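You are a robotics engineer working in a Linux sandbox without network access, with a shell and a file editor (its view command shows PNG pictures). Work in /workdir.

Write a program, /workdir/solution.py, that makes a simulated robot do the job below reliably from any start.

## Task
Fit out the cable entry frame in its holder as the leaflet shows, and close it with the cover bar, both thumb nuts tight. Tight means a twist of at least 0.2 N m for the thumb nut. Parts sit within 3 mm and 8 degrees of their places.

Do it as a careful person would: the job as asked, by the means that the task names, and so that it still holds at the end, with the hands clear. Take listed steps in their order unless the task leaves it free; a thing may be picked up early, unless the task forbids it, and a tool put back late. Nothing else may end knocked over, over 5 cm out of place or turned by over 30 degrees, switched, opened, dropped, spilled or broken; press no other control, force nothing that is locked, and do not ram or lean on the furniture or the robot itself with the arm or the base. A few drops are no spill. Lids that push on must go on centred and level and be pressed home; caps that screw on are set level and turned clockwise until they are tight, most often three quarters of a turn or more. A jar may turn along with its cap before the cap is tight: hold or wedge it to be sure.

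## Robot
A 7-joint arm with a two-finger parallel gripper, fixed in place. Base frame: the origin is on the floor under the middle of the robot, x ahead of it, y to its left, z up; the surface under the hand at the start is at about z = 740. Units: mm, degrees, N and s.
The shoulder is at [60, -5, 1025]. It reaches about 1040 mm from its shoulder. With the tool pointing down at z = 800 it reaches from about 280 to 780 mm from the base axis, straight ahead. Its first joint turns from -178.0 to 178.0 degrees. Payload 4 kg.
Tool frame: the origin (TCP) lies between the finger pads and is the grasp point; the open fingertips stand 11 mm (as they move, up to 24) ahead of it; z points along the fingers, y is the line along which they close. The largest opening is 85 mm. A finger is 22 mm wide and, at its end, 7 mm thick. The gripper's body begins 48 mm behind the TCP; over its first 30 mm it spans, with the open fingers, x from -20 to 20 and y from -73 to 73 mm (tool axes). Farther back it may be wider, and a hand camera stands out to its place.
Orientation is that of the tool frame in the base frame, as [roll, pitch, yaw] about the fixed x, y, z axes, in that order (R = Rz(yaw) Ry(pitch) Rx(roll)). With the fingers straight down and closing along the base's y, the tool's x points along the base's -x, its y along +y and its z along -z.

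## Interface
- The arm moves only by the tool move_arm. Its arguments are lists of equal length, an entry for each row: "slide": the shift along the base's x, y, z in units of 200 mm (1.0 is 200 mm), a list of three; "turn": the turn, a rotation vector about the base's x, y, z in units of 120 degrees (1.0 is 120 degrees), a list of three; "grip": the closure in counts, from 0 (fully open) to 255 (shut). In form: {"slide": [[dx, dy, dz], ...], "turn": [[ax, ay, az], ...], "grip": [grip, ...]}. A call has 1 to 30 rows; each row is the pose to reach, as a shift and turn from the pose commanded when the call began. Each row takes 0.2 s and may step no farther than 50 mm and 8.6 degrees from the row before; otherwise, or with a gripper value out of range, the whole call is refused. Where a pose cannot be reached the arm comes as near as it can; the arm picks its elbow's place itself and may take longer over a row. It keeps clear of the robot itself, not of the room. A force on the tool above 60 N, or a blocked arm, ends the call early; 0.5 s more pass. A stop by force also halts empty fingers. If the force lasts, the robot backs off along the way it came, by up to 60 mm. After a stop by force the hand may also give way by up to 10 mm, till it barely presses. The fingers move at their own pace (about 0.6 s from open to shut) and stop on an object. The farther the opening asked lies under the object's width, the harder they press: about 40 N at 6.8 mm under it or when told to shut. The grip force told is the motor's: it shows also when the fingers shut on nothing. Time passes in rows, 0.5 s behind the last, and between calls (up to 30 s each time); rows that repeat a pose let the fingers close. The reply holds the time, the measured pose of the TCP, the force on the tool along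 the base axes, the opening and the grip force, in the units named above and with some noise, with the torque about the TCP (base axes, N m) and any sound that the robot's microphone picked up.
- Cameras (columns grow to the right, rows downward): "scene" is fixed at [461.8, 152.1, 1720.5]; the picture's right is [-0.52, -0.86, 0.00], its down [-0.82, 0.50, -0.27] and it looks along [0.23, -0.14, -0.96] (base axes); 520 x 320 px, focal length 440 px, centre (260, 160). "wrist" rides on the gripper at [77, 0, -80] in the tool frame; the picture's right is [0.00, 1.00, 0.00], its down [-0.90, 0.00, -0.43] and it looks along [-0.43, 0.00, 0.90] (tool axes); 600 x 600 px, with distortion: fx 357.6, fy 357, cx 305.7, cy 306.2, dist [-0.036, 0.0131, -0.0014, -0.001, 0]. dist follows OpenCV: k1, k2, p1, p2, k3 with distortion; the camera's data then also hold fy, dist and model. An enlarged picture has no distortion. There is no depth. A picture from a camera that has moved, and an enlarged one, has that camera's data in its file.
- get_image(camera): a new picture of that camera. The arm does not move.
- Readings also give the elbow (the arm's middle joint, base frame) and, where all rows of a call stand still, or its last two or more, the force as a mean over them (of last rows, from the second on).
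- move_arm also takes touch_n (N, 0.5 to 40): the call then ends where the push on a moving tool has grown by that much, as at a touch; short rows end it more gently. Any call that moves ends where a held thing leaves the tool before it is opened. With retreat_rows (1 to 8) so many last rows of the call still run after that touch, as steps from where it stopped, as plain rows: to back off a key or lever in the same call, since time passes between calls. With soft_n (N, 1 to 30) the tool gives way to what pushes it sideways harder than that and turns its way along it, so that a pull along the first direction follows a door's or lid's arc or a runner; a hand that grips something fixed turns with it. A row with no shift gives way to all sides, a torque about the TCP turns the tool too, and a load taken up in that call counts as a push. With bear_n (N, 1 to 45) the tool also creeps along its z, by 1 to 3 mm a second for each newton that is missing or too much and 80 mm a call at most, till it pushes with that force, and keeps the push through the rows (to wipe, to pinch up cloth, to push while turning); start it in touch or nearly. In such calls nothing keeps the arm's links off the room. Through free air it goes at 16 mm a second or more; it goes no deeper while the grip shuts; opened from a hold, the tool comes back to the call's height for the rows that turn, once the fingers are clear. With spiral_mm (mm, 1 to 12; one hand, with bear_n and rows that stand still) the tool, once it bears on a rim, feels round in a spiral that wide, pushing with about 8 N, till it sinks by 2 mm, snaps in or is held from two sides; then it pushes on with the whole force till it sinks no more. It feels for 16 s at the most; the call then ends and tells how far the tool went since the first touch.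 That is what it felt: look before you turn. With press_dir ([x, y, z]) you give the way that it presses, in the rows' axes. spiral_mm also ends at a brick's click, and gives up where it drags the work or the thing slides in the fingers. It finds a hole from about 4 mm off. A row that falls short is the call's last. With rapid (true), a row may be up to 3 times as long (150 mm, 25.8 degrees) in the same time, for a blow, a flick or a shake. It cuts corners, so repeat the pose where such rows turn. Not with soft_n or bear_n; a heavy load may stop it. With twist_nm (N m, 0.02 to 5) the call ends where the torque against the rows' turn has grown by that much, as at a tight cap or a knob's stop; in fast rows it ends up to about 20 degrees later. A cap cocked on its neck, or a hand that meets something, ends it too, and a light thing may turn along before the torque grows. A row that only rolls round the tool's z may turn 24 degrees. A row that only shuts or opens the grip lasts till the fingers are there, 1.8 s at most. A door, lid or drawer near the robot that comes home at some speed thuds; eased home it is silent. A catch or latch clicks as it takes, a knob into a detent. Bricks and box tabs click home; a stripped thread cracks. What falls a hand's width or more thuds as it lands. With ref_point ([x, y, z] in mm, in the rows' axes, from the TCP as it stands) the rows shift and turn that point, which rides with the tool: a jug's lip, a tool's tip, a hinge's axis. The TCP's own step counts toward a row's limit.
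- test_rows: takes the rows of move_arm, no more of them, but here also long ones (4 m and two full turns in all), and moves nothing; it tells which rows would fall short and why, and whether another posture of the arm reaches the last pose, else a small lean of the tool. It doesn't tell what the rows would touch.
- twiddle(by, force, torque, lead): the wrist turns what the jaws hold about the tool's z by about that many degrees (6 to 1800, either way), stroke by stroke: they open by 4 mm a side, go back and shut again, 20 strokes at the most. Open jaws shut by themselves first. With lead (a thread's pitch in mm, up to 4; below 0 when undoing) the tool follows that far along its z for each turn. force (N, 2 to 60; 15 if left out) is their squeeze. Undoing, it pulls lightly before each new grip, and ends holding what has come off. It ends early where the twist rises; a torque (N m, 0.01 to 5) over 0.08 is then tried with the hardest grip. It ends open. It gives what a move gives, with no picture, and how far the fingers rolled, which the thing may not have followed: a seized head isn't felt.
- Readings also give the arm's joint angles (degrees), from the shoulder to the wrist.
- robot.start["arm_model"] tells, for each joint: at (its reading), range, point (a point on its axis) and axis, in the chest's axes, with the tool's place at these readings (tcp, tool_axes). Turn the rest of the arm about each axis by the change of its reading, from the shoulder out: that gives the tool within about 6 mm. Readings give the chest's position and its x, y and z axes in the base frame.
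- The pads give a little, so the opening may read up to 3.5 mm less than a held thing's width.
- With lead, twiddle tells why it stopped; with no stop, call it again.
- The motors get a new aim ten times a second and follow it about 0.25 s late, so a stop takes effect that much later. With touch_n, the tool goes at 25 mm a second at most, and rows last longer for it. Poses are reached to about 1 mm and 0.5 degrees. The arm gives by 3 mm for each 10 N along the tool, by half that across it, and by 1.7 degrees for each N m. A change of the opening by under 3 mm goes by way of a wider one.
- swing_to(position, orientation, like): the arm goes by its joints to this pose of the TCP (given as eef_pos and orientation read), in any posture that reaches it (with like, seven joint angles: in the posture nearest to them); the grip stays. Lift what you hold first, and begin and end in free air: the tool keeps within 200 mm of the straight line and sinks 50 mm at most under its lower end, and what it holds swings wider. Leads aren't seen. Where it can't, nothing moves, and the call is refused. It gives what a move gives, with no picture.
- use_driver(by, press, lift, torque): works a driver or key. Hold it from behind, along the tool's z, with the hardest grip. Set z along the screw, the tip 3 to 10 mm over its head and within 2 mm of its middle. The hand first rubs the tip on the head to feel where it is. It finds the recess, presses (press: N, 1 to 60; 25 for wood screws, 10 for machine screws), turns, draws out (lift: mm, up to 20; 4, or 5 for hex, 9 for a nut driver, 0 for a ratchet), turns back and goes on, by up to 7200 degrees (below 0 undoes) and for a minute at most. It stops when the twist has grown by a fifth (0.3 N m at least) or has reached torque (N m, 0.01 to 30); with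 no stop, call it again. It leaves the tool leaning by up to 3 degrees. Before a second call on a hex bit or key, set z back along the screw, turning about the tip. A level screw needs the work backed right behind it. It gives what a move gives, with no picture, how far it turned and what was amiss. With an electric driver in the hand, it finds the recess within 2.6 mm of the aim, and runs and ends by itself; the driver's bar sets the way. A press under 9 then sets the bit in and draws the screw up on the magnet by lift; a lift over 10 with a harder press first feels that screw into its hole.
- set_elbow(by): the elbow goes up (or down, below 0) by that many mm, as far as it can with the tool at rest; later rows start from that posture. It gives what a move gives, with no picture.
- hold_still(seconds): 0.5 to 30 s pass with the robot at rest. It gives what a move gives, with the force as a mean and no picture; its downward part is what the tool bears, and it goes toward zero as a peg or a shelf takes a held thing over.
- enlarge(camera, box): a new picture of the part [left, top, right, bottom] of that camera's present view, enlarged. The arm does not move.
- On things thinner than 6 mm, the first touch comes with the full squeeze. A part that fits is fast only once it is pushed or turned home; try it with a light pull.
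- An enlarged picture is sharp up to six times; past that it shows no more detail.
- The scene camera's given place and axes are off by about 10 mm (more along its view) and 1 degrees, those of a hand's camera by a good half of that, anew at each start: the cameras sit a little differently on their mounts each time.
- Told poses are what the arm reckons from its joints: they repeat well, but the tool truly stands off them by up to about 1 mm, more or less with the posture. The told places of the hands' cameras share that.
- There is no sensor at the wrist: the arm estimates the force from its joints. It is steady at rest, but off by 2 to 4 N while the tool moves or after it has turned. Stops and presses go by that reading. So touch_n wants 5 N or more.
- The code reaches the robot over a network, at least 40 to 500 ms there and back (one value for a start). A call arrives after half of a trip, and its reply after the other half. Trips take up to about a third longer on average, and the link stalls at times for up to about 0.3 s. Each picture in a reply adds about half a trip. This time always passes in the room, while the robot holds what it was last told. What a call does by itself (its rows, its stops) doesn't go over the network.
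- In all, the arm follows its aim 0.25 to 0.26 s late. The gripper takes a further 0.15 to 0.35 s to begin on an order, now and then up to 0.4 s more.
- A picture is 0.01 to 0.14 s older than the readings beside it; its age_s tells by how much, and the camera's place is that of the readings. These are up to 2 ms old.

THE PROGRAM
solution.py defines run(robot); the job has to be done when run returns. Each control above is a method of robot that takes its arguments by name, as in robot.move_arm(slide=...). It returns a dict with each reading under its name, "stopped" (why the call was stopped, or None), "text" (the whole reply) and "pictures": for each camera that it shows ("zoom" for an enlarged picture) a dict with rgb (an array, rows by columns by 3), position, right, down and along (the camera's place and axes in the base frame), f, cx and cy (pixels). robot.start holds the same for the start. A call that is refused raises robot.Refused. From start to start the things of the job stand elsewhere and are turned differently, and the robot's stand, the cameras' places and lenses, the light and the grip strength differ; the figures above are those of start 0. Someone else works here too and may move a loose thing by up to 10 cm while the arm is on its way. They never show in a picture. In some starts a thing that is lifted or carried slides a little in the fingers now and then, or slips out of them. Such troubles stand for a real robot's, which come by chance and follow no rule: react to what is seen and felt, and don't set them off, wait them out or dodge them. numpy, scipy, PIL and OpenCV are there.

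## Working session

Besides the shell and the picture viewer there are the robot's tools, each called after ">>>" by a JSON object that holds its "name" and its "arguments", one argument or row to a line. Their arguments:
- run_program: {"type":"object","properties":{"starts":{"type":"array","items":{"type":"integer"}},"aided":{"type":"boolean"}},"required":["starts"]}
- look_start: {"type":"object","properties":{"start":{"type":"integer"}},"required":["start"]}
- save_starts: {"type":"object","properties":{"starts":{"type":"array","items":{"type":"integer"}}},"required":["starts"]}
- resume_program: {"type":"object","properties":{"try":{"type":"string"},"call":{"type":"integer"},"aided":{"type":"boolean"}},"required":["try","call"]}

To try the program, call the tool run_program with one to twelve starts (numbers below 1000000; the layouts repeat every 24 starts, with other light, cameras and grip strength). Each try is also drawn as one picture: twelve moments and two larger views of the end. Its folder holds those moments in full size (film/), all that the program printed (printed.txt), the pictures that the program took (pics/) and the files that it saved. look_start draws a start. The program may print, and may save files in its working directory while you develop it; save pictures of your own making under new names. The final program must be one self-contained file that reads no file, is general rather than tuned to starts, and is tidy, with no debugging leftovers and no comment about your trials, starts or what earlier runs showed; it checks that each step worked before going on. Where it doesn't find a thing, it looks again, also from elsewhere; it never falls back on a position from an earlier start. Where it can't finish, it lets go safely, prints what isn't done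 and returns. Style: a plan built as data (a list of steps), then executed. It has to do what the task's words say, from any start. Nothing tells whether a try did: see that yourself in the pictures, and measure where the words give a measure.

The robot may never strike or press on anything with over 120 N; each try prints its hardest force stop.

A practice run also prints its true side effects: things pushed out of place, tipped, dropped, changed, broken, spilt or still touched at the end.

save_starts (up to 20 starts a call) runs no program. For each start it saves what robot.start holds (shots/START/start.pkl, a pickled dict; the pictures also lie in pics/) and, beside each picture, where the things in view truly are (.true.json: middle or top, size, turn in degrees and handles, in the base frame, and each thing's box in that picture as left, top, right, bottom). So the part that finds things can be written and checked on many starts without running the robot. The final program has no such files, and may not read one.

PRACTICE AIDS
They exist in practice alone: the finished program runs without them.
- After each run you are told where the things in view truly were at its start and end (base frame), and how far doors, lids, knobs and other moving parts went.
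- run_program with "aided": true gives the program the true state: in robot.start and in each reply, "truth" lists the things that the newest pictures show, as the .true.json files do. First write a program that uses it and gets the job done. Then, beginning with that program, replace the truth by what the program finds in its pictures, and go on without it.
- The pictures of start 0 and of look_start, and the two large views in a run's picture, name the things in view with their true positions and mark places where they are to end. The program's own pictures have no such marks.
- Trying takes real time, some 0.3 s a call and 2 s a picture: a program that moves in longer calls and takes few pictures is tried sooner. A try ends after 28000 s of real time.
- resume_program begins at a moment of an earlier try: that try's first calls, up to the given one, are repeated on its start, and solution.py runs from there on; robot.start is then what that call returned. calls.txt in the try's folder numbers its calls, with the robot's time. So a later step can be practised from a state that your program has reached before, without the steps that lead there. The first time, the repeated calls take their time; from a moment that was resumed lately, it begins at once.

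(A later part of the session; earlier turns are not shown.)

```bash
cd /workdir; ls runs/004_start0 runs/004_start0/pics | head -120; head -70 runs/004_start0/printed.txt; head -20 runs/004_start0/calls.txt | cut -c1-250
```

```text
runs/004_start0:
bar.pkl
bar.png
barz.pkl
barz.png
blue.pkl
blue.png
bluez.pkl
bluez.png
calls.txt
film
film.png
fr1.pkl
fr1.png
fr1z.pkl
fr1z.png
fr2z.pkl
fr2z.png
fr3z.pkl
fr3z.png
green.pkl
green.png
greenz.pkl
greenz.png
grey.pkl
grey.png
greyz.pkl
greyz.png
leaf.pkl
leaf.png
leaf2.pkl
leaf2.png
leaf3.pkl
leaf3.png
leaf3z0.pkl
leaf3z0.png
leaf3z1.pkl
leaf3z1.png
leaf3z2.pkl
leaf3z2.png
leaf3z3.pkl
leaf3z3.png
leafz.pkl
leafz.png
nut.pkl
nut.png
nutz.pkl
nutz.png
pics
printed.txt
red.pkl
red.png
redz.pkl
redz.png
solution.py

runs/004_start0/pics:
000_scene.json
000_scene.png
000_wrist.json
000_wrist.png
002_wrist.json
002_wrist.png
003_zoom.json
003_zoom.png
005_wrist.json
005_wrist.png
008_wrist.json
008_wrist.png
009_zoom.json
009_zoom.png
010_zoom.json
010_zoom.png
011_zoom.json
011_zoom.png
012_zoom.json
012_zoom.png
014_wrist.json
014_wrist.png
015_zoom.json
015_zoom.png
017_zoom.json
017_zoom.png
020_zoom.json
020_zoom.png
025_wrist.json
025_wrist.png
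026_zoom.json
026_zoom.png
031_wrist.json
031_wrist.png
032_zoom.json
032_zoom.png
037_wrist.json
037_wrist.png
038_zoom.json
038_zoom.png
043_wrist.json
043_wrist.png
044_zoom.json
044_zoom.png
049_wrist.json
049_wrist.png
050_zoom.json
050_zoom.png
055_wrist.json
055_wrist.png
056_zoom.json
056_zoom.png
time: 1.8
eef_pos: [599.6, 100.0, 1080.1]
orientation: [-180.0, 34.6, -179.9]
ft_force: [-1.7, 1.0, -1.8]
torque: [-0.25, -0.33, -0.07]
grip_width: 85.2
gripper_force: 0.0
joint angles: [-9.3, 13.3, -30.4, 97.3, 26.7, 40.5, 145.9]
elbow: [151.1, -21.2, 1435.1]
joints allow a turn about the tool's z of: [360.0, -60.0]
chest position: [0.0, -0.0, 1024.7]
chest axes: [[1.0, 0.0, 0.0], [0.0, 1.0, 0.0], [0.0, 0.0, 1.0]] dict_keys(['stopped', 'text', 'time', 'eef_pos', 'orientation', 'ft_force', 'torque', 'grip_width', 'gripper_force', 'joint angles', 'elbow', "joints allow a turn about the tool's z of", 'chest position', 'chest axes', 'pictures']) dict_keys([])
1.68 times; it has an f, cx and cy of its own
{'position': array([ 461.8,  152.1, 1720.5]), 'right': array([-0.5177, -0.8555,  0.    ]), 'down': array([-0.8236,  0.4984, -0.2706]), 'along': array([ 0.2315, -0.1401, -0.9627]), 'f': 740.4, 'cx': 437.9, 'cy': 269.5, 'age_s': 0.039, 'rgb': (320, 520, 3)}
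time: 8.0
eef_pos: [689.5, 50.9, 880.3]
orientation: [180.0, 0.0, -179.8]
ft_force: [-0.8, 0.0, -0.6]
torque: [-0.08, -0.15, -0.05]
grip_width: 85.2
gripper_force: 0.1
joint angles: [-7.8, 55.8, -32.2, 54.5, 27.0, 75.9, 161.4]
elbow: [402.0, -53.0, 1264.1]
joints allow a turn about the tool's z of: [360.0, -20.0]
chest position: [0.0, -0.0, 1024.7]
chest axes: [[1.0, 0.0, 0.0], [0.0, 1.0, 0.0], [0.0, 0.0, 1.0]]
time: 10.1
eef_pos: [638.9, 49.9, 860.4]
orientation: [179.8, 29.8, 180.0]
ft_force: [-0.8, -0.2, -0.8]
torque: [0.01, -0.09, 0.03]
grip_width: 85.2
gripper_force: 0.1
joint angles: [-7.8, 35.7, -20.5, 107.4, 61.3, 16.6, 117.8]
elbow: [300.0, -38.8, 1367.9]
joints allow a turn about the tool's z of: [360.0, -70.0]
chest position: [0.0, -0.0, 1024.7]
chest axes: [[1.0, 0.0, 0.0], [0.0, 1.0, 0.0], [0.0, 0.0, 1.0]]
time: 13.3
eef_pos: [702.3, 50.5, 891.6]
orientation: [-180.0, -12.9, 180.0]
ft_force: [-0.8, 0.1, 0.1]
torque: [-0.12, -0.07, 0.09]
grip_width: 85.2
gripper_force: 0.1
joint angles: [2.3, 74.1, -29.6, 8.4, 27.1, 111.4, 173.2]
elbow: [464.0, 10.0, 1142.9]
out of reach, approached as far as the arm can: row 6 (row 6: joint 7 at its end (1 is at the shoulder); short by 7.0 mm and 4.0 degrees)
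joints allow a turn about the tool's z of: [350.0, 0.0]
chest position: [0.0, -0.0, 1024.7]
chest axes: [[1.0, 0.0, 0.0], [0.0, 1.0, 0.0], [0.0, 0.0, 1.0]]
grey time: 18.0
eef_pos: [508.1, 192.8, 820.7]
orientation: [179.9, 11.8, 142.0]
ft_force: [-1.5, -1.7, 1.7]
torque: [0.27, -0.16, 0.24]
grip_width: 85.2
gripper_force: 0.1
joint angles: [26.5, 37.3, -5.3, 101.6, 23.0, 39.0, 93.7]
elbow: [289.8, 109.3, 1360.0]
joints allow a turn about the tool's z of: [340.0, -110.0]
chest position: [0.0, -0.0, 1024.7]
chest axes: [[1.0, 0.0, 0.0], [0.0, 1.0, 0.0], [0.0, 0.0, 1.0]]
blue time: 24.7
eef_pos: [490.0, -56.0, 822.0]
orientation: [-179.9, 11.8, -146.1]
ft_force: [-1.7, 0.9, -1.9]
torque: [-0.06, -0.22, -0.15]
grip_width: 85.2
gripper_force: 0.0
1 1.8 s move_arm
2 1.9 s get_image
3 2.1 s enlarge
4 3.6 s move_arm
5 3.7 s get_image
6 5.2 s move_arm
7 5.3 s get_image
8 5.5 s enlarge
9 5.7 s enlarge
10 5.9 s enlarge
11 6.1 s enlarge
12 8.0 s move_arm
13 8.1 s get_image
14 8.3 s enlarge
15 10.1 s move_arm
16 10.2 s enlarge
17 13.3 s move_arm
18 13.4 s enlarge
19 14.3 s move_arm
20 17.0 s move_arm
```

```bash
cd /workdir; cat > mont.py <<'E'
import sys,cv2,numpy as np
out=sys.argv[1];n=int(sys.argv[2]);sz=int(sys.argv[3]);fs=sys.argv[4:]
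ims=[]
for f in fs:
    im=cv2.imread(f);k=sz/max(im.shape[:2]);im=cv2.resize(im,None,fx=k,fy=k,interpolation=cv2.INTER_AREA if k<1 else cv2.INTER_CUBIC)
    c=np.zeros((sz,sz,3),np.uint8);c[:im.shape[0],:im.shape[1]]=im[:sz,:sz]
    cv2.putText(c,'/'.join(f.replace('pics/','').split('/')[-2:])[:-4],(3,14),0,.45,(0,0,255),1);ims.append(c)
while len(ims)%n: ims.append(ims[0]*0)
cv2.imwrite(out,np.vstack([np.hstack(ims[i:i+n]) for i in range(0,len(ims),n)]))
E
cd runs/004_start0; python3 ../../mont.py ../../pics/m1.png 3 600 leaf.png leaf2.png leaf3.png;  python3 ../../mont.py ../../pics/m2.png 2 600 fr1.png fr1z.png fr2z.png fr3z.png; python3 ../../mont.py ../../pics/m3.png 3 600 greyz.png bluez.png greenz.png redz.png barz.png nutz.png
```

```text
(no output)
```

View /workdir/pics/m1.png

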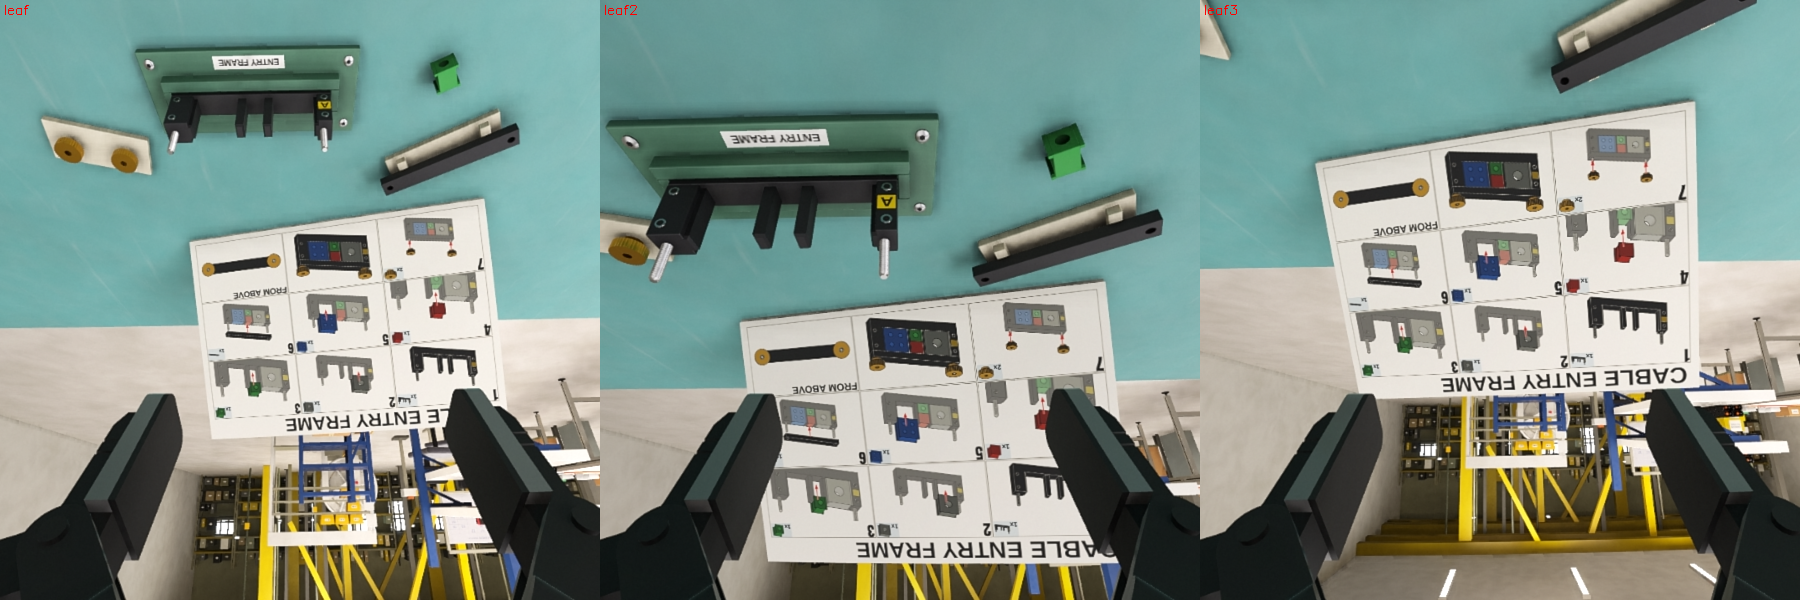

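View /workdir/pics/m2.png

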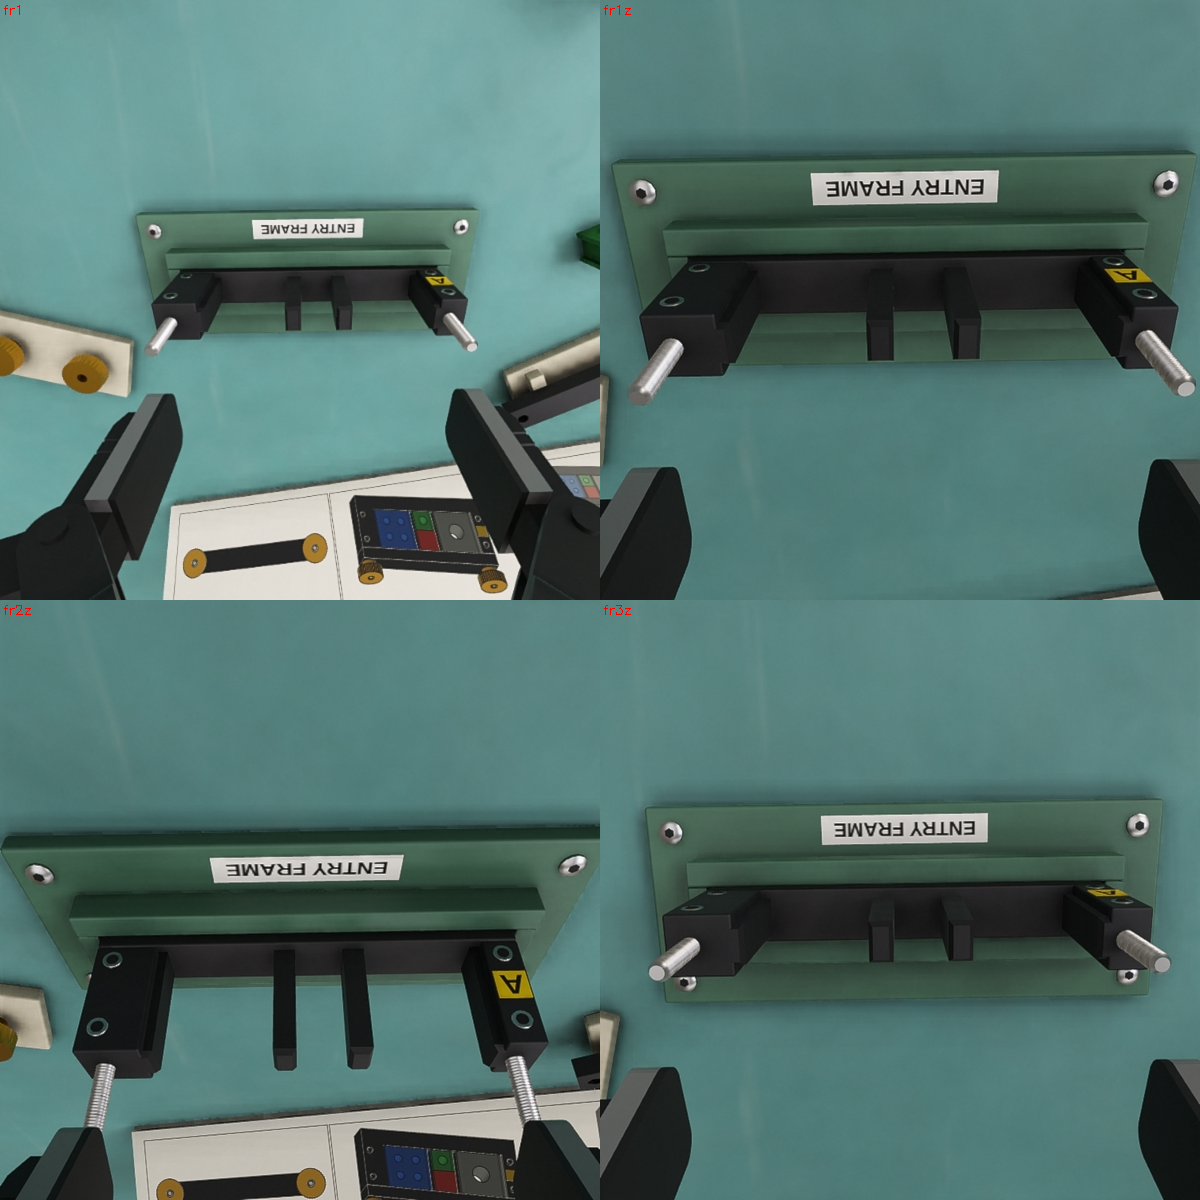

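View /workdir/pics/m3.png

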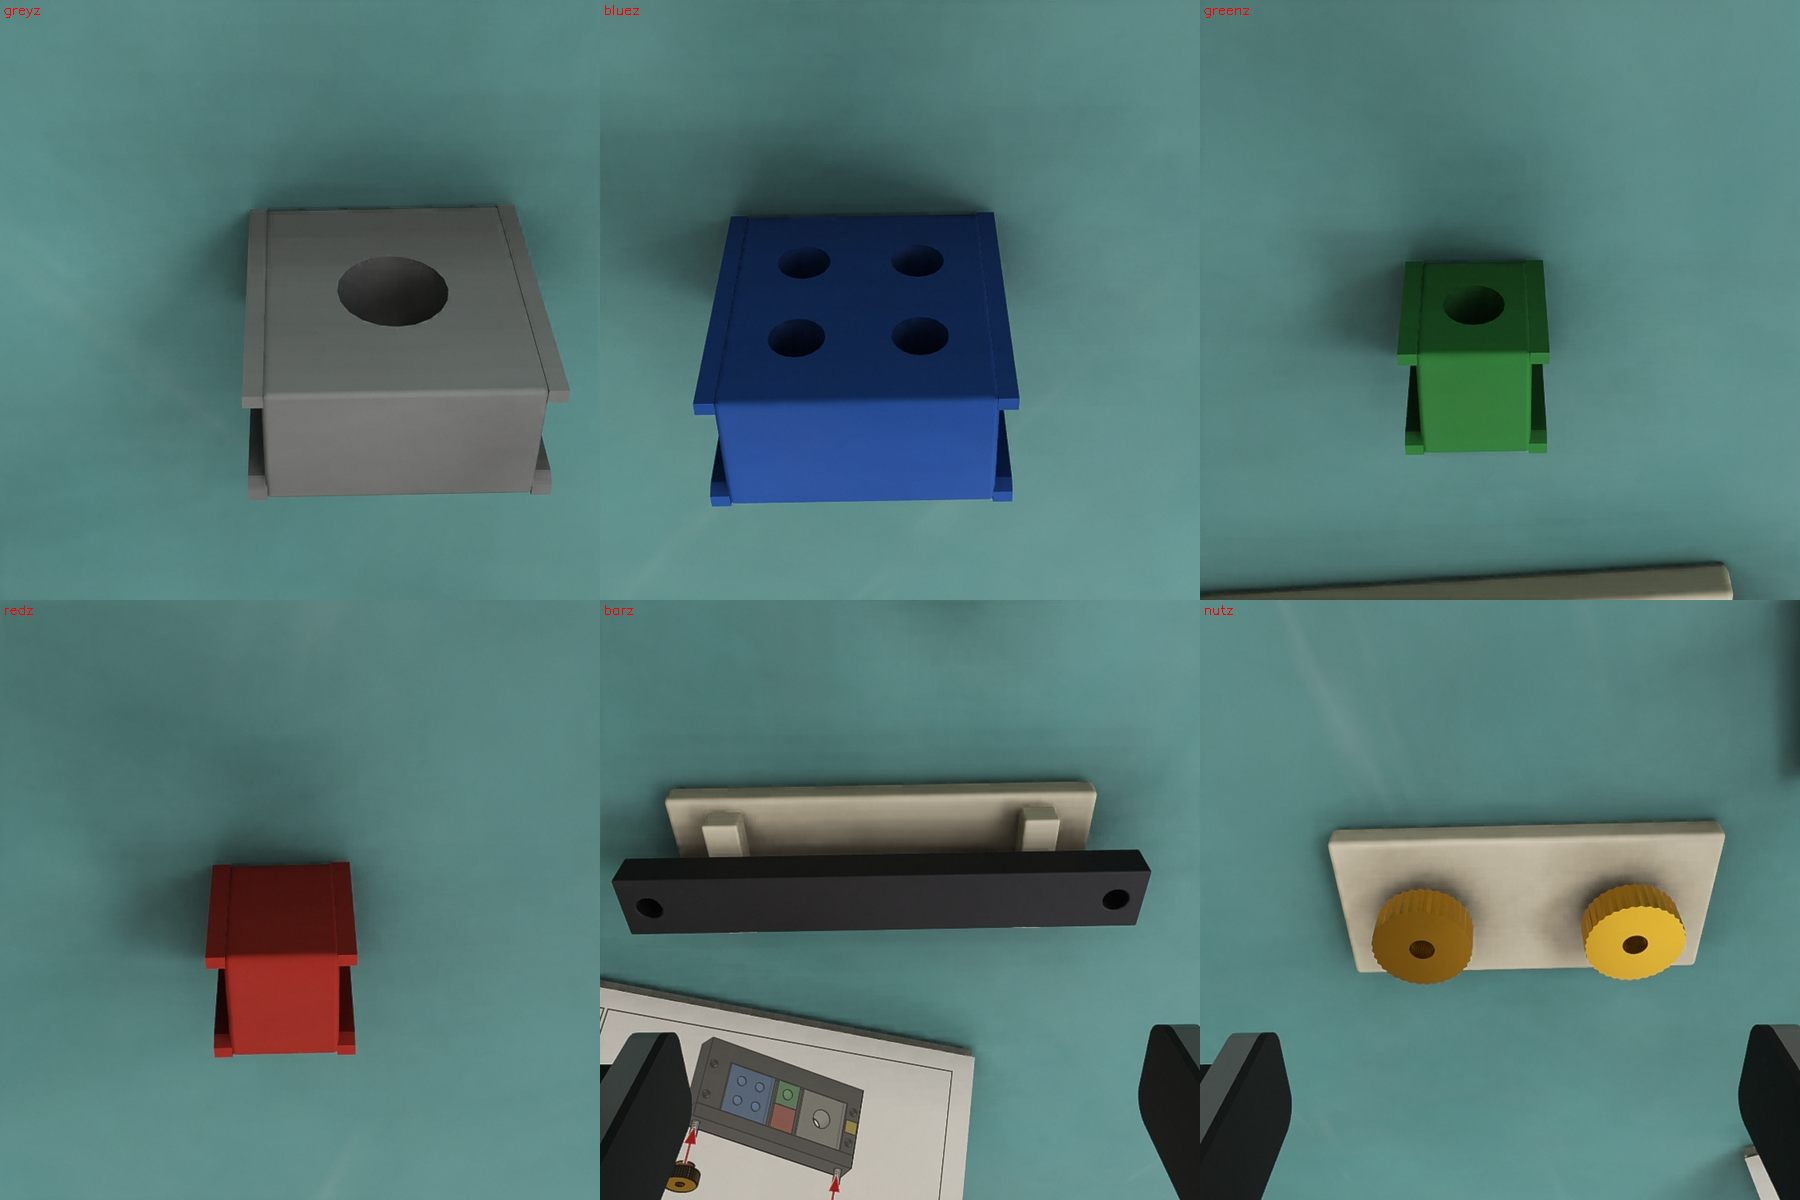

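```bash
cd /workdir/runs/004_start0; python3 -c "
import cv2,numpy as np
a=[cv2.imread(f'leaf3z{i}.png') for i in range(4)]
m=np.vstack([np.hstack(a[:2])[:450],np.hstack(a[2:])[:320]])
cv2.imwrite('../../pics/m1.png',cv2.resize(m[::-1,::-1],None,fx=1.3,fy=1.3))"
```

```text
(no output)
```

View /workdir/pics/m1.png

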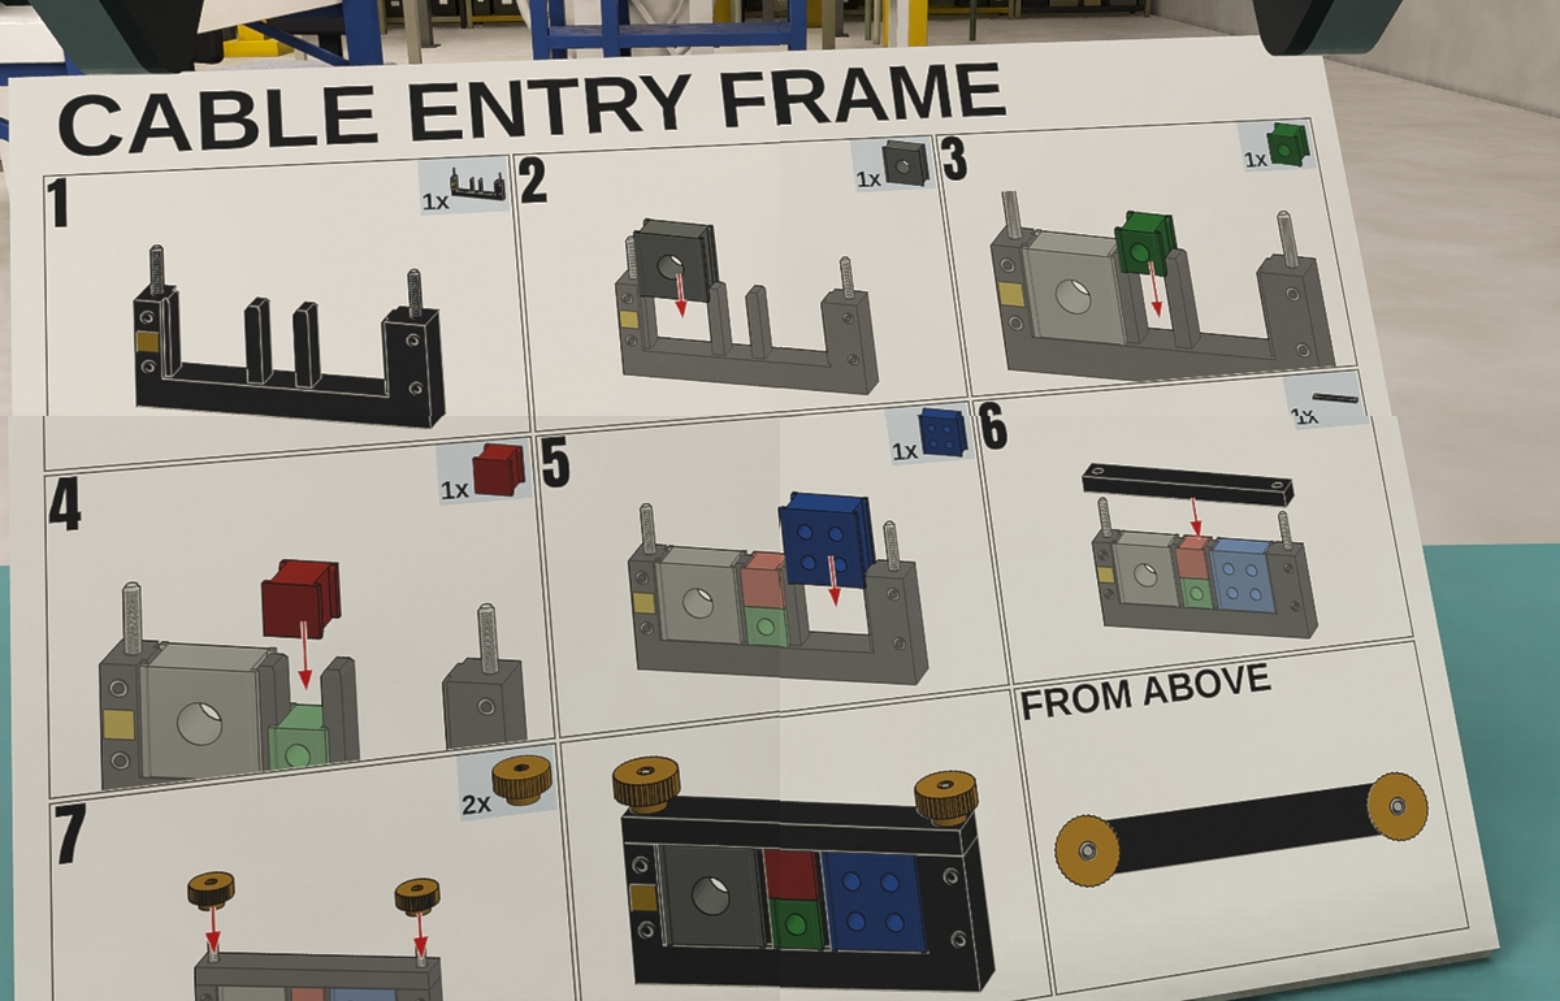

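View /workdir/runs/004_start0/film.png

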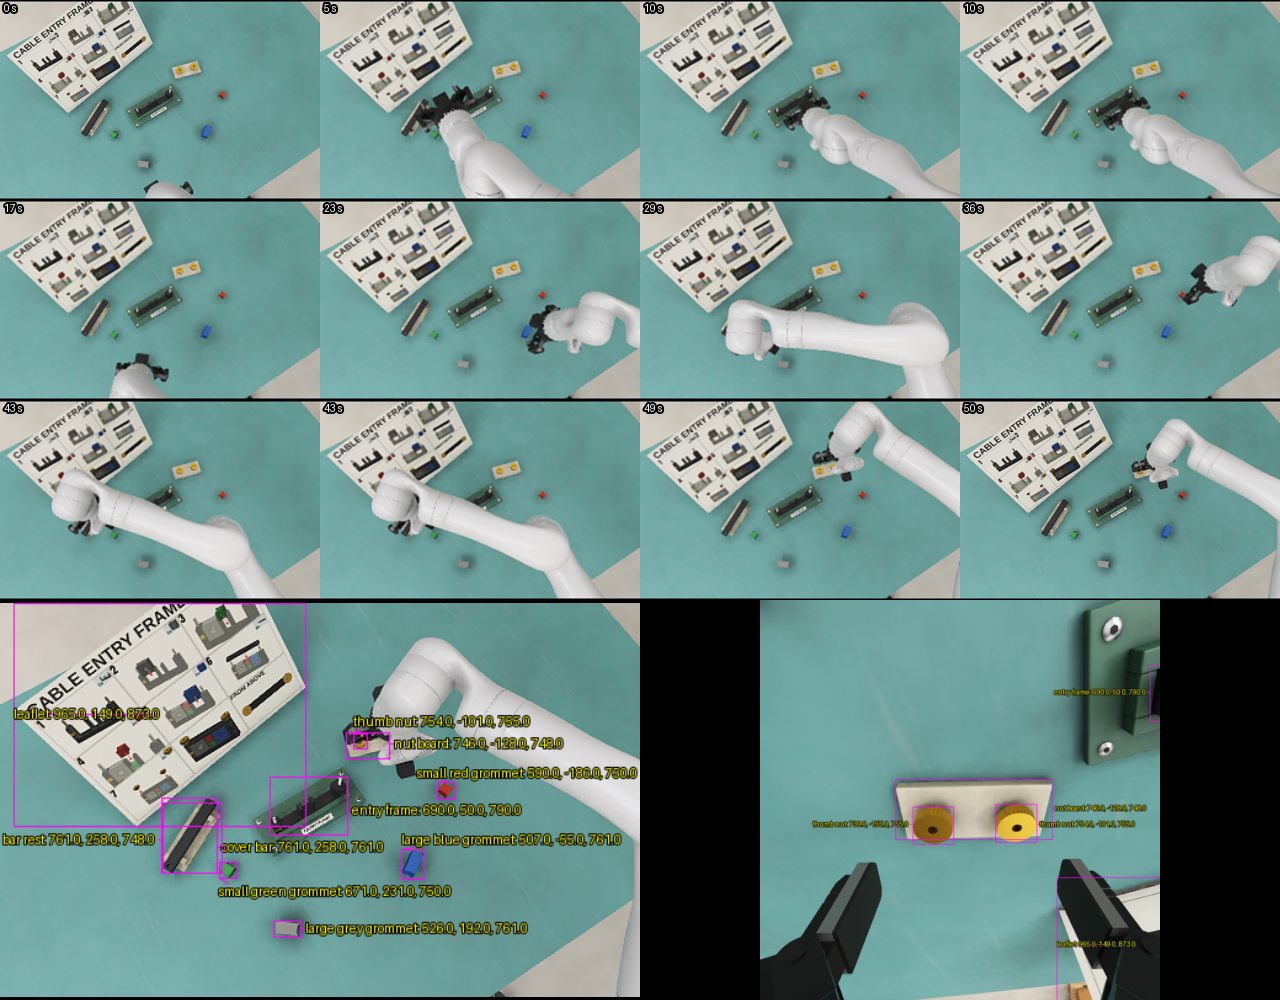

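```bash
cd /workdir; cat > base.py <<'E'
import numpy as np, cv2, pickle
from scipy.spatial.transform import Rotation as Rot
np.set_printoptions(precision=2,suppress=True,linewidth=150)
DOWN = np.array([[-1.,0,0],[0,1,0],[0,0,-1]])
def down(yaw=0, lean=0):
    return Rot.from_euler('z',yaw,degrees=True).as_matrix() @ Rot.from_euler('y',-lean,degrees=True).as_matrix() @ DOWN
class Arm:
    def __init__(s, robot, grip=0):
        s.r=robot; s.last=robot.start; s.grip=grip
    @property
    def p(s): return np.array(s.last['eef_pos'],float)
    @property
    def R(s): return Rot.from_euler('xyz',s.last['orientation'],degrees=True).as_matrix()
    def go(s,p=None,R=None,grip=None,step=40,hold=0,**kw):
        p=s.p if p is None else np.array(p,float); R=s.R if R is None else R
        if grip is not None: s.grip=grip
        d=p-s.p; rv=Rot.from_matrix(R@s.R.T).as_rotvec(degrees=True)
        n=int(max(1,np.ceil(np.linalg.norm(d)/step),np.ceil(np.linalg.norm(rv)/8)))
        f=[(i+1)/n for i in range(n)]+[1]*hold
        s.last=s.r.move_arm(slide=[(d*k/200).tolist() for k in f],turn=[(rv*k/120).tolist() for k in f],grip=[s.grip]*len(f),**kw)
        s.err=np.r_[s.p-p,Rot.from_matrix(s.R@R.T).as_rotvec(degrees=True)]
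        return s.last
    def snap(s,name,box=None):
        if box is None:
            r=s.r.get_image(camera='wrist'); pic=r['pictures']['wrist']
        else:
            r=s.r.enlarge(camera='wrist',box=box); pic=r['pictures']['zoom']
        pic=dict(pic); 
        s.last=s.r.hold_still(seconds=0.5)
        pic['p']=s.p; pic['R']=s.R; pic['w']=s.last['grip_width']; pic['truth']=r.get('truth'); pic['q']=s.last['joint angles']
        pickle.dump(pic,open(name+'.pkl','wb')); cv2.imwrite(name+'.png',pic['rgb'][...,::-1])
        return r
    def say(s,t):
        r=s.last
        ex=[l for l in r['text'].split('\n') if l.split(':')[0] not in ('time','eef_pos','orientation','ft_force','torque','grip_width','gripper_force','joint angles','elbow','chest position','chest axes',"joints allow a turn about the tool's z of")]
        print(t,r['time'],r['eef_pos'],r['orientation'],'F',r['ft_force'],'T',r['torque'],'w',r['grip_width'],r['gripper_force'],r['stopped'],ex)
E
cat base.py > solution.py; cat >> solution.py <<'E'
def run(robot):
    a=Arm(robot)
    a.go([560,50,1100],down(0,-15),hold=2)
    r=a.snap('top',[0,0,600,600]); print(r['text'],r.keys())
    r=a.snap('top0'); print(r['text'],r.keys())
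    C=np.array([690,50,785.])
    for i,(yaw,lean,dist) in enumerate([(0,20,220),(0,0,220),(-45,0,220),(-90,0,220),(-90,-22,220),(-90,15,220),(-135,-10,220),(-180,0,220),(-180,-20,220),(-270,0,220),(-270,-20,220)]):
        R=down(yaw,lean)
        d=R@np.array([-np.sin(np.radians(19)),0,np.cos(np.radians(19))])
        p=C-d*dist-R@np.array([77,0,-80])
        p[2]=max(p[2],880)
        a.go(p,R,hold=2); print(i,a.err,a.last['joint angles'])
        a.go(p,R,hold=2); print(i,a.err)
        a.go(p,R,hold=2); print(i,a.err)
        a.snap(f'c{i}',[115,70,495,450])
    a.go([600,50,900],down(-90,0),hold=2)
    for g in [0,60,120,160,195,255]:
        a.go(grip=g,hold=3); a.say(g)
        a.snap(f'g{g}',[0,0,600,600])
E
```

```text
(no output)
```

>>> {"name": "run_program", "arguments": {
  "starts": [0],
  "aided": true
}}

```text
start 0: the program ran to its end; ended at 94 s after 79 calls; force stops 0; side effects: none; picture: runs/005_start0/film.png
truly, at the start (base frame, mm): large grey grommet middle [526.0, 192.0, 761.0], turned -128.0 degrees; large blue grommet middle [507.0, -55.0, 761.0], turned -56.0 degrees; small green grommet middle [671.0, 231.0, 750.0], turned -65.0 degrees; small red grommet middle [590.0, -186.0, 750.0], turned -72.0 degrees; cover bar middle [761.0, 258.0, 761.0], turned -61.0 degrees; thumb nut middle [754.0, -101.0, 755.0], turned -106.0 degrees; thumb nut middle [739.0, -155.0, 755.0], turned -106.0 degrees; entry frame middle [690.0, 50.0, 790.0], turned -90.0 degrees
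truly, at the end (base frame, mm): large grey grommet middle [526.0, 192.0, 761.0], turned -128.0 degrees; large blue grommet middle [507.0, -55.0, 761.0], turned -56.0 degrees; small green grommet middle [671.0, 231.0, 750.0], turned -65.0 degrees; cover bar middle [761.0, 258.0, 761.0], turned -61.0 degrees; thumb nut middle [754.0, -101.0, 755.0], turned -106.0 degrees; thumb nut middle [739.0, -155.0, 755.0], turned -106.0 degrees; entry frame middle [690.0, 50.0, 790.0], turned -90.0 degrees; nut board middle [746.0, -128.0, 748.0], turned -106.0 degrees; bar rest middle [761.0, 258.0, 748.0], turned -61.0 degrees; leaflet middle [965.0, 149.0, 873.0], turned -79.0 degrees
   0.1 ]
1 [-0.08  0.   -0.01 -0.    0.   -0.3 ] [-12.0, 59.5, -50.9, 49.0, 42.1, 85.5, 155.6]
1 [-0.08  0.    0.29  0.    0.    0.2 ]
1 [ 0.82 -0.6  -0.11 -0.    0.   -0.3 ]
2 [-0.1   0.7  -0.61 -0.14  0.14 -0.1 ] [-10.2, 57.1, -42.3, 49.6, 34.8, 83.2, 114.0]
2 [-0.8  -0.1   0.59 -0.07  0.07 -0.1 ]
2 [ 0.7   0.   -0.51  0.28 -0.14  0.4 ]
3 [ 0.4  -0.52  0.39 -0.   -0.1  -0.2 ] [-8.6, 54.7, -34.7, 51.2, 28.1, 80.6, 71.8]
3 [-0.8   0.48 -0.51  0.    0.   -0.1 ]
3 [ 0.3  -0.32 -0.01  0.    0.   -0.1 ]
4 [-0.2   0.54  0.42 -0.4  -0.    0.3 ] [-25.7, 60.1, -44.6, 51.0, 16.2, 78.3, 86.6]
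4 [ 0.   -0.26 -0.28  0.2   0.09  0.04]
4 [ 0.1  -0.26 -0.18  0.2   0.09  0.04]
5 [-0.1  -0.04  0.06  0.1  -0.29 -0.02] [5.1, 56.4, -26.0, 47.0, 35.5, 86.4, 64.2]
5 [-0.1   0.06  0.16 -0.3   0.   -0.  ]
5 [0.4  0.36 0.06 0.1  0.19 0.05]
6 [-0.34 -0.34 -0.14 -0.07  0.07 -0.1 ] [-15.8, 46.0, -30.4, 69.7, 17.0, 61.6, 32.7]
6 [-0.24 -0.34 -0.24 -0.    0.14 -0.08]
6 [ 0.36  0.86 -0.54 -0.    0.14 -0.08]
7 [-0.52 -0.6   0.09 -0.1  -0.4   0.3 ] [-1.6, 50.3, -14.9, 54.5, 11.9, 76.1, -10.6]
7 [ 0.08  0.5   0.19 -0.2   0.2  -0.2 ]
7 [ 0.38 -0.4  -0.01  0.2   0.    0.3 ]
8 [-0.57  0.2  -0.06 -0.09 -0.1  -0.33] [-9.8, 34.8, -24.6, 93.6, 28.7, 37.0, -29.3]
8 [ 0.63 -0.5   0.04 -0.09 -0.1   0.17]
8 [-0.47  0.3   0.14 -0.09 -0.1   0.17]
9 [ 0.6  -0.08 -0.11  0.1  -0.2  -0.2 ] [2.9, 50.8, -4.9, 51.9, 3.8, 77.1, -97.0]
9 [ 0.    0.62  0.09  0.1  -0.2  -0.1 ]
9 [-0.8  -0.28  0.29 -0.1   0.5  -0.1 ]
10 [ 0.9  -0.33 -0.06  0.   -0.09  0.13] [19.4, 57.1, 4.7, 43.6, 15.3, 85.3, -108.6]
10 [ 0.1   0.17 -0.16  0.   -0.09  0.13]
10 [ 0.1   0.07 -0.26  0.   -0.09  0.13]
0 76.5 [599.5, 50.0, 900.4] [-180.0, 0.0, 89.9] F [0.1, -0.6, 0.8] T [0.03, 0.0, 0.2] w 85.2 0.1 None ['mean force: [0.11, -0.45, 0.8]']
60 79.6 [599.5, 50.0, 900.4] [-180.0, 0.0, 89.9] F [0.2, -1.2, 0.7] T [0.26, 0.07, 0.1] w 65.2 0.1 None ['mean force: [0.2, -0.88, 0.46]']
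120 82.9 [599.5, 50.0, 900.4] [-180.0, 0.0, 89.9] F [-0.1, -1.1, 1.2] T [0.15, 0.07, 0.01] w 45.2 0.0 None ['mean force: [-0.09, -1.17, 0.95]']
160 86.0 [599.5, 50.0, 900.4] [-180.0, 0.0, 89.9] F [-0.2, -0.6, 1.9] T [0.11, 0.03, 0.03] w 32.0 0.0 None ['mean force: [-0.1, -0.53, 1.62]']
195 89.0 [599.5, 50.0, 900.4] [-180.0, 0.0, 89.9] F [-0.1, -0.3, 2.6] T [0.01, 0.02, 0.12] w 20.0 0.0 None ['mean force: [-0.18, -0.38, 2.27]']
255 92.3 [599.5, 50.0, 900.4] [-180.0, 0.0, 89.9] F [0.1, -0.2, 2.9] T [0.04, 0.04, 0.11] w 0.0 30.6 None ['mean force: [0.03, -0.21, 2.66]']
```

```bash
cd /workdir/runs/005_start0; head -8 printed.txt | cut -c1-400; python3 ../../mont.py ../../pics/m1.png 4 450 top.png c?.png c10.png;  python3 ../../mont.py ../../pics/m2.png 3 500 g0.png g60.png g120.png g160.png g195.png g255.png; python3 -c "
import pickle,numpy as np
np.set_printoptions(precision=4,suppress=True,linewidth=150)
for n in ['top','top0']+['c%d'%i for i in range(11)]+['g0']:
    p=pickle.load(open(n+'.pkl','rb'));R=p['R']
    print(n,p['f'],p['cx'],p['cy'],R.T@(p['position']-p['p']),R.T@p['along'],R.T@p['right'],p['age_s'])
print(p['truth'])
"
```

```text
0.97 times; it has an f, cx and cy of its own dict_keys(['stopped', 'text', '0.97 times; it has an f, cx and cy of its own', 'truth', 'pictures'])
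taken dict_keys(['stopped', 'text', 'taken', 'truth', 'pictures'])
0 [ 0.03 -0.2   0.07 -0.   -0.    0.1 ] [-24.5, 44.4, -52.8, 90.4, 53.8, 49.6, 134.1]
0 [ 0.03  0.   -0.03 -0.   -0.    0.1 ]
0 [ 0.03 -0.1  -0.03 -0.   -0.    0.1 ]
1 [-0.08  0.   -0.01 -0.    0.   -0.3 ] [-12.0, 59.5, -50.9, 49.0, 42.1, 85.5, 155.6]
1 [-0.08  0.    0.29  0.    0.    0.2 ]
1 [ 0.82 -0.6  -0.11 -0.    0.   -0.3 ]
top 347.6 304.5 304.6 [ 77.2414   0.8583 -81.176 ] [-0.4299 -0.0007  0.9029] [-0.0011  1.      0.0002] 0.031
top0 357.6 305.7 306.2 [ 77.2414   0.8583 -81.176 ] [-0.4301 -0.0005  0.9027] [-0.0012  1.      0.    ] 0.015
c0 554.0 300.3 372.7 [ 76.6199   0.474  -80.9898] [-0.4311 -0.0004  0.9024] [-0.0007  1.      0.    ] 0.037
c1 554.0 300.3 372.7 [ 76.9052   0.7973 -80.8   ] [-0.4313 -0.0008  0.9022] [-0.0017  1.      0.0001] 0.043
c2 554.0 300.3 372.7 [ 77.1468   0.466  -80.8641] [-0.4298  0.0008  0.903 ] [-0.0004  1.     -0.0012] 0.047
c3 554.0 300.3 372.7 [ 77.8004   0.1642 -81.    ] [-0.4304  0.0005  0.9026] [-0.0006  1.     -0.0008] 0.029
c4 554.0 300.3 372.7 [ 78.0139   0.4599 -80.2748] [-0.4305  0.0014  0.9025] [-0.0008  1.     -0.0019] 0.035
c5 554.0 300.3 372.7 [ 77.4391   0.2838 -81.1419] [-0.43    0.0006  0.9028] [-0.0011  1.     -0.0011] 0.03
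c6 554.0 300.3 372.7 [ 77.7582  -0.3216 -80.7333] [-0.4294 -0.0007  0.9031] [-0.0006  1.      0.0005] 0.034
c7 554.0 300.3 372.7 [ 77.1031  -0.679  -80.9981] [-0.429  -0.0004  0.9033] [0.0001 1.     0.0005] 0.039
c8 554.0 300.3 372.7 [ 77.7181  -0.501  -81.1339] [-0.4295 -0.0002  0.9031] [-0.0004  1.     -0.    ] 0.018
c9 554.0 300.3 372.7 [ 76.2394  -0.328  -80.773 ] [-0.4311 -0.0019  0.9024] [-0.0012  1.      0.0014] 0.03
c10 554.0 300.3 372.7 [ 76.6855  -0.1643 -81.1668] [-0.4308 -0.0005  0.9025] [-0.0009  1.      0.0002] 0.036
g0 347.6 304.5 304.6 [ 77.5006   0.2647 -81.    ] [-0.43    0.0014  0.9028] [-0.0001  1.     -0.0014] 0.026
[{'name': 'large grey grommet', 'centre': [526.0, 192.0, 761.0], 'size': [42.0, 20.0, 42.0], 'yaw': -128.0, 'tilt': 0, 'foot_top_z': [740.0, 782.0]}, {'name': 'large blue grommet', 'centre': [507.0, -55.0, 761.0], 'size': [42.0, 20.0, 42.0], 'yaw': -56.0, 'tilt': 0, 'foot_top_z': [740.0, 782.0]}, {'name': 'small green grommet', 'centre': [671.0, 231.0, 750.0], 'size': [21.0, 20.0, 21.0], 'yaw': -65.0, 'tilt': 0, 'foot_top_z': [740.0, 761.0]}, {'name': 'small red grommet', 'centre': [590.0, -186.0, 750.0], 'size': [21.0, 20.0, 21.0], 'yaw': -72.0, 'tilt': 0, 'foot_top_z': [740.0, 761.0]}, {'name': 'cover bar', 'centre': [761.0, 258.0, 761.0], 'size': [148.0, 20.0, 11.0], 'yaw': -61.0, 'tilt': 0, 'foot_top_z': [756.0, 767.0]}, {'name': 'thumb nut', 'centre': [754.0, -101.0, 755.0], 'size': [26.0, 26.0, 15.0], 'yaw': -106.0, 'tilt': 0, 'foot_top_z': [748.0, 763.0]}, {'name': 'thumb nut', 'centre': [739.0, -155.0, 755.0], 'size': [26.0, 26.0, 15.0], 'yaw': -106.0, 'tilt': 0, 'foot_top_z': [748.0, 763.0]}, {'name': 'entry frame', 'centre': [690.0, 50.0, 790.0], 'size': [148.0, 20.0, 84.0], 'yaw': -90.0, 'tilt': 0, 'foot_top_z': [748.0, 832.0]},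 {'name': 'nut board', 'centre': [746.0, -128.0, 748.0], 'size': [104.0, 48.0, 17.0], 'yaw': -106.0, 'tilt': 0, 'foot_top_z': [740.0, 757.0]}, {'name': 'bar rest', 'centre': [761.0, 258.0, 748.0], 'size': [124.0, 48.0, 16.0], 'yaw': -61.0, 'tilt': 0, 'foot_top_z': [740.0, 756.0]}, {'name': 'leaflet', 'centre': [965.0, 149.0, 873.0], 'size': [420.0, 193.0, 265.0], 'yaw': -79.0, 'tilt': 0, 'foot_top_z': [740.0, 1005.0]}]
```

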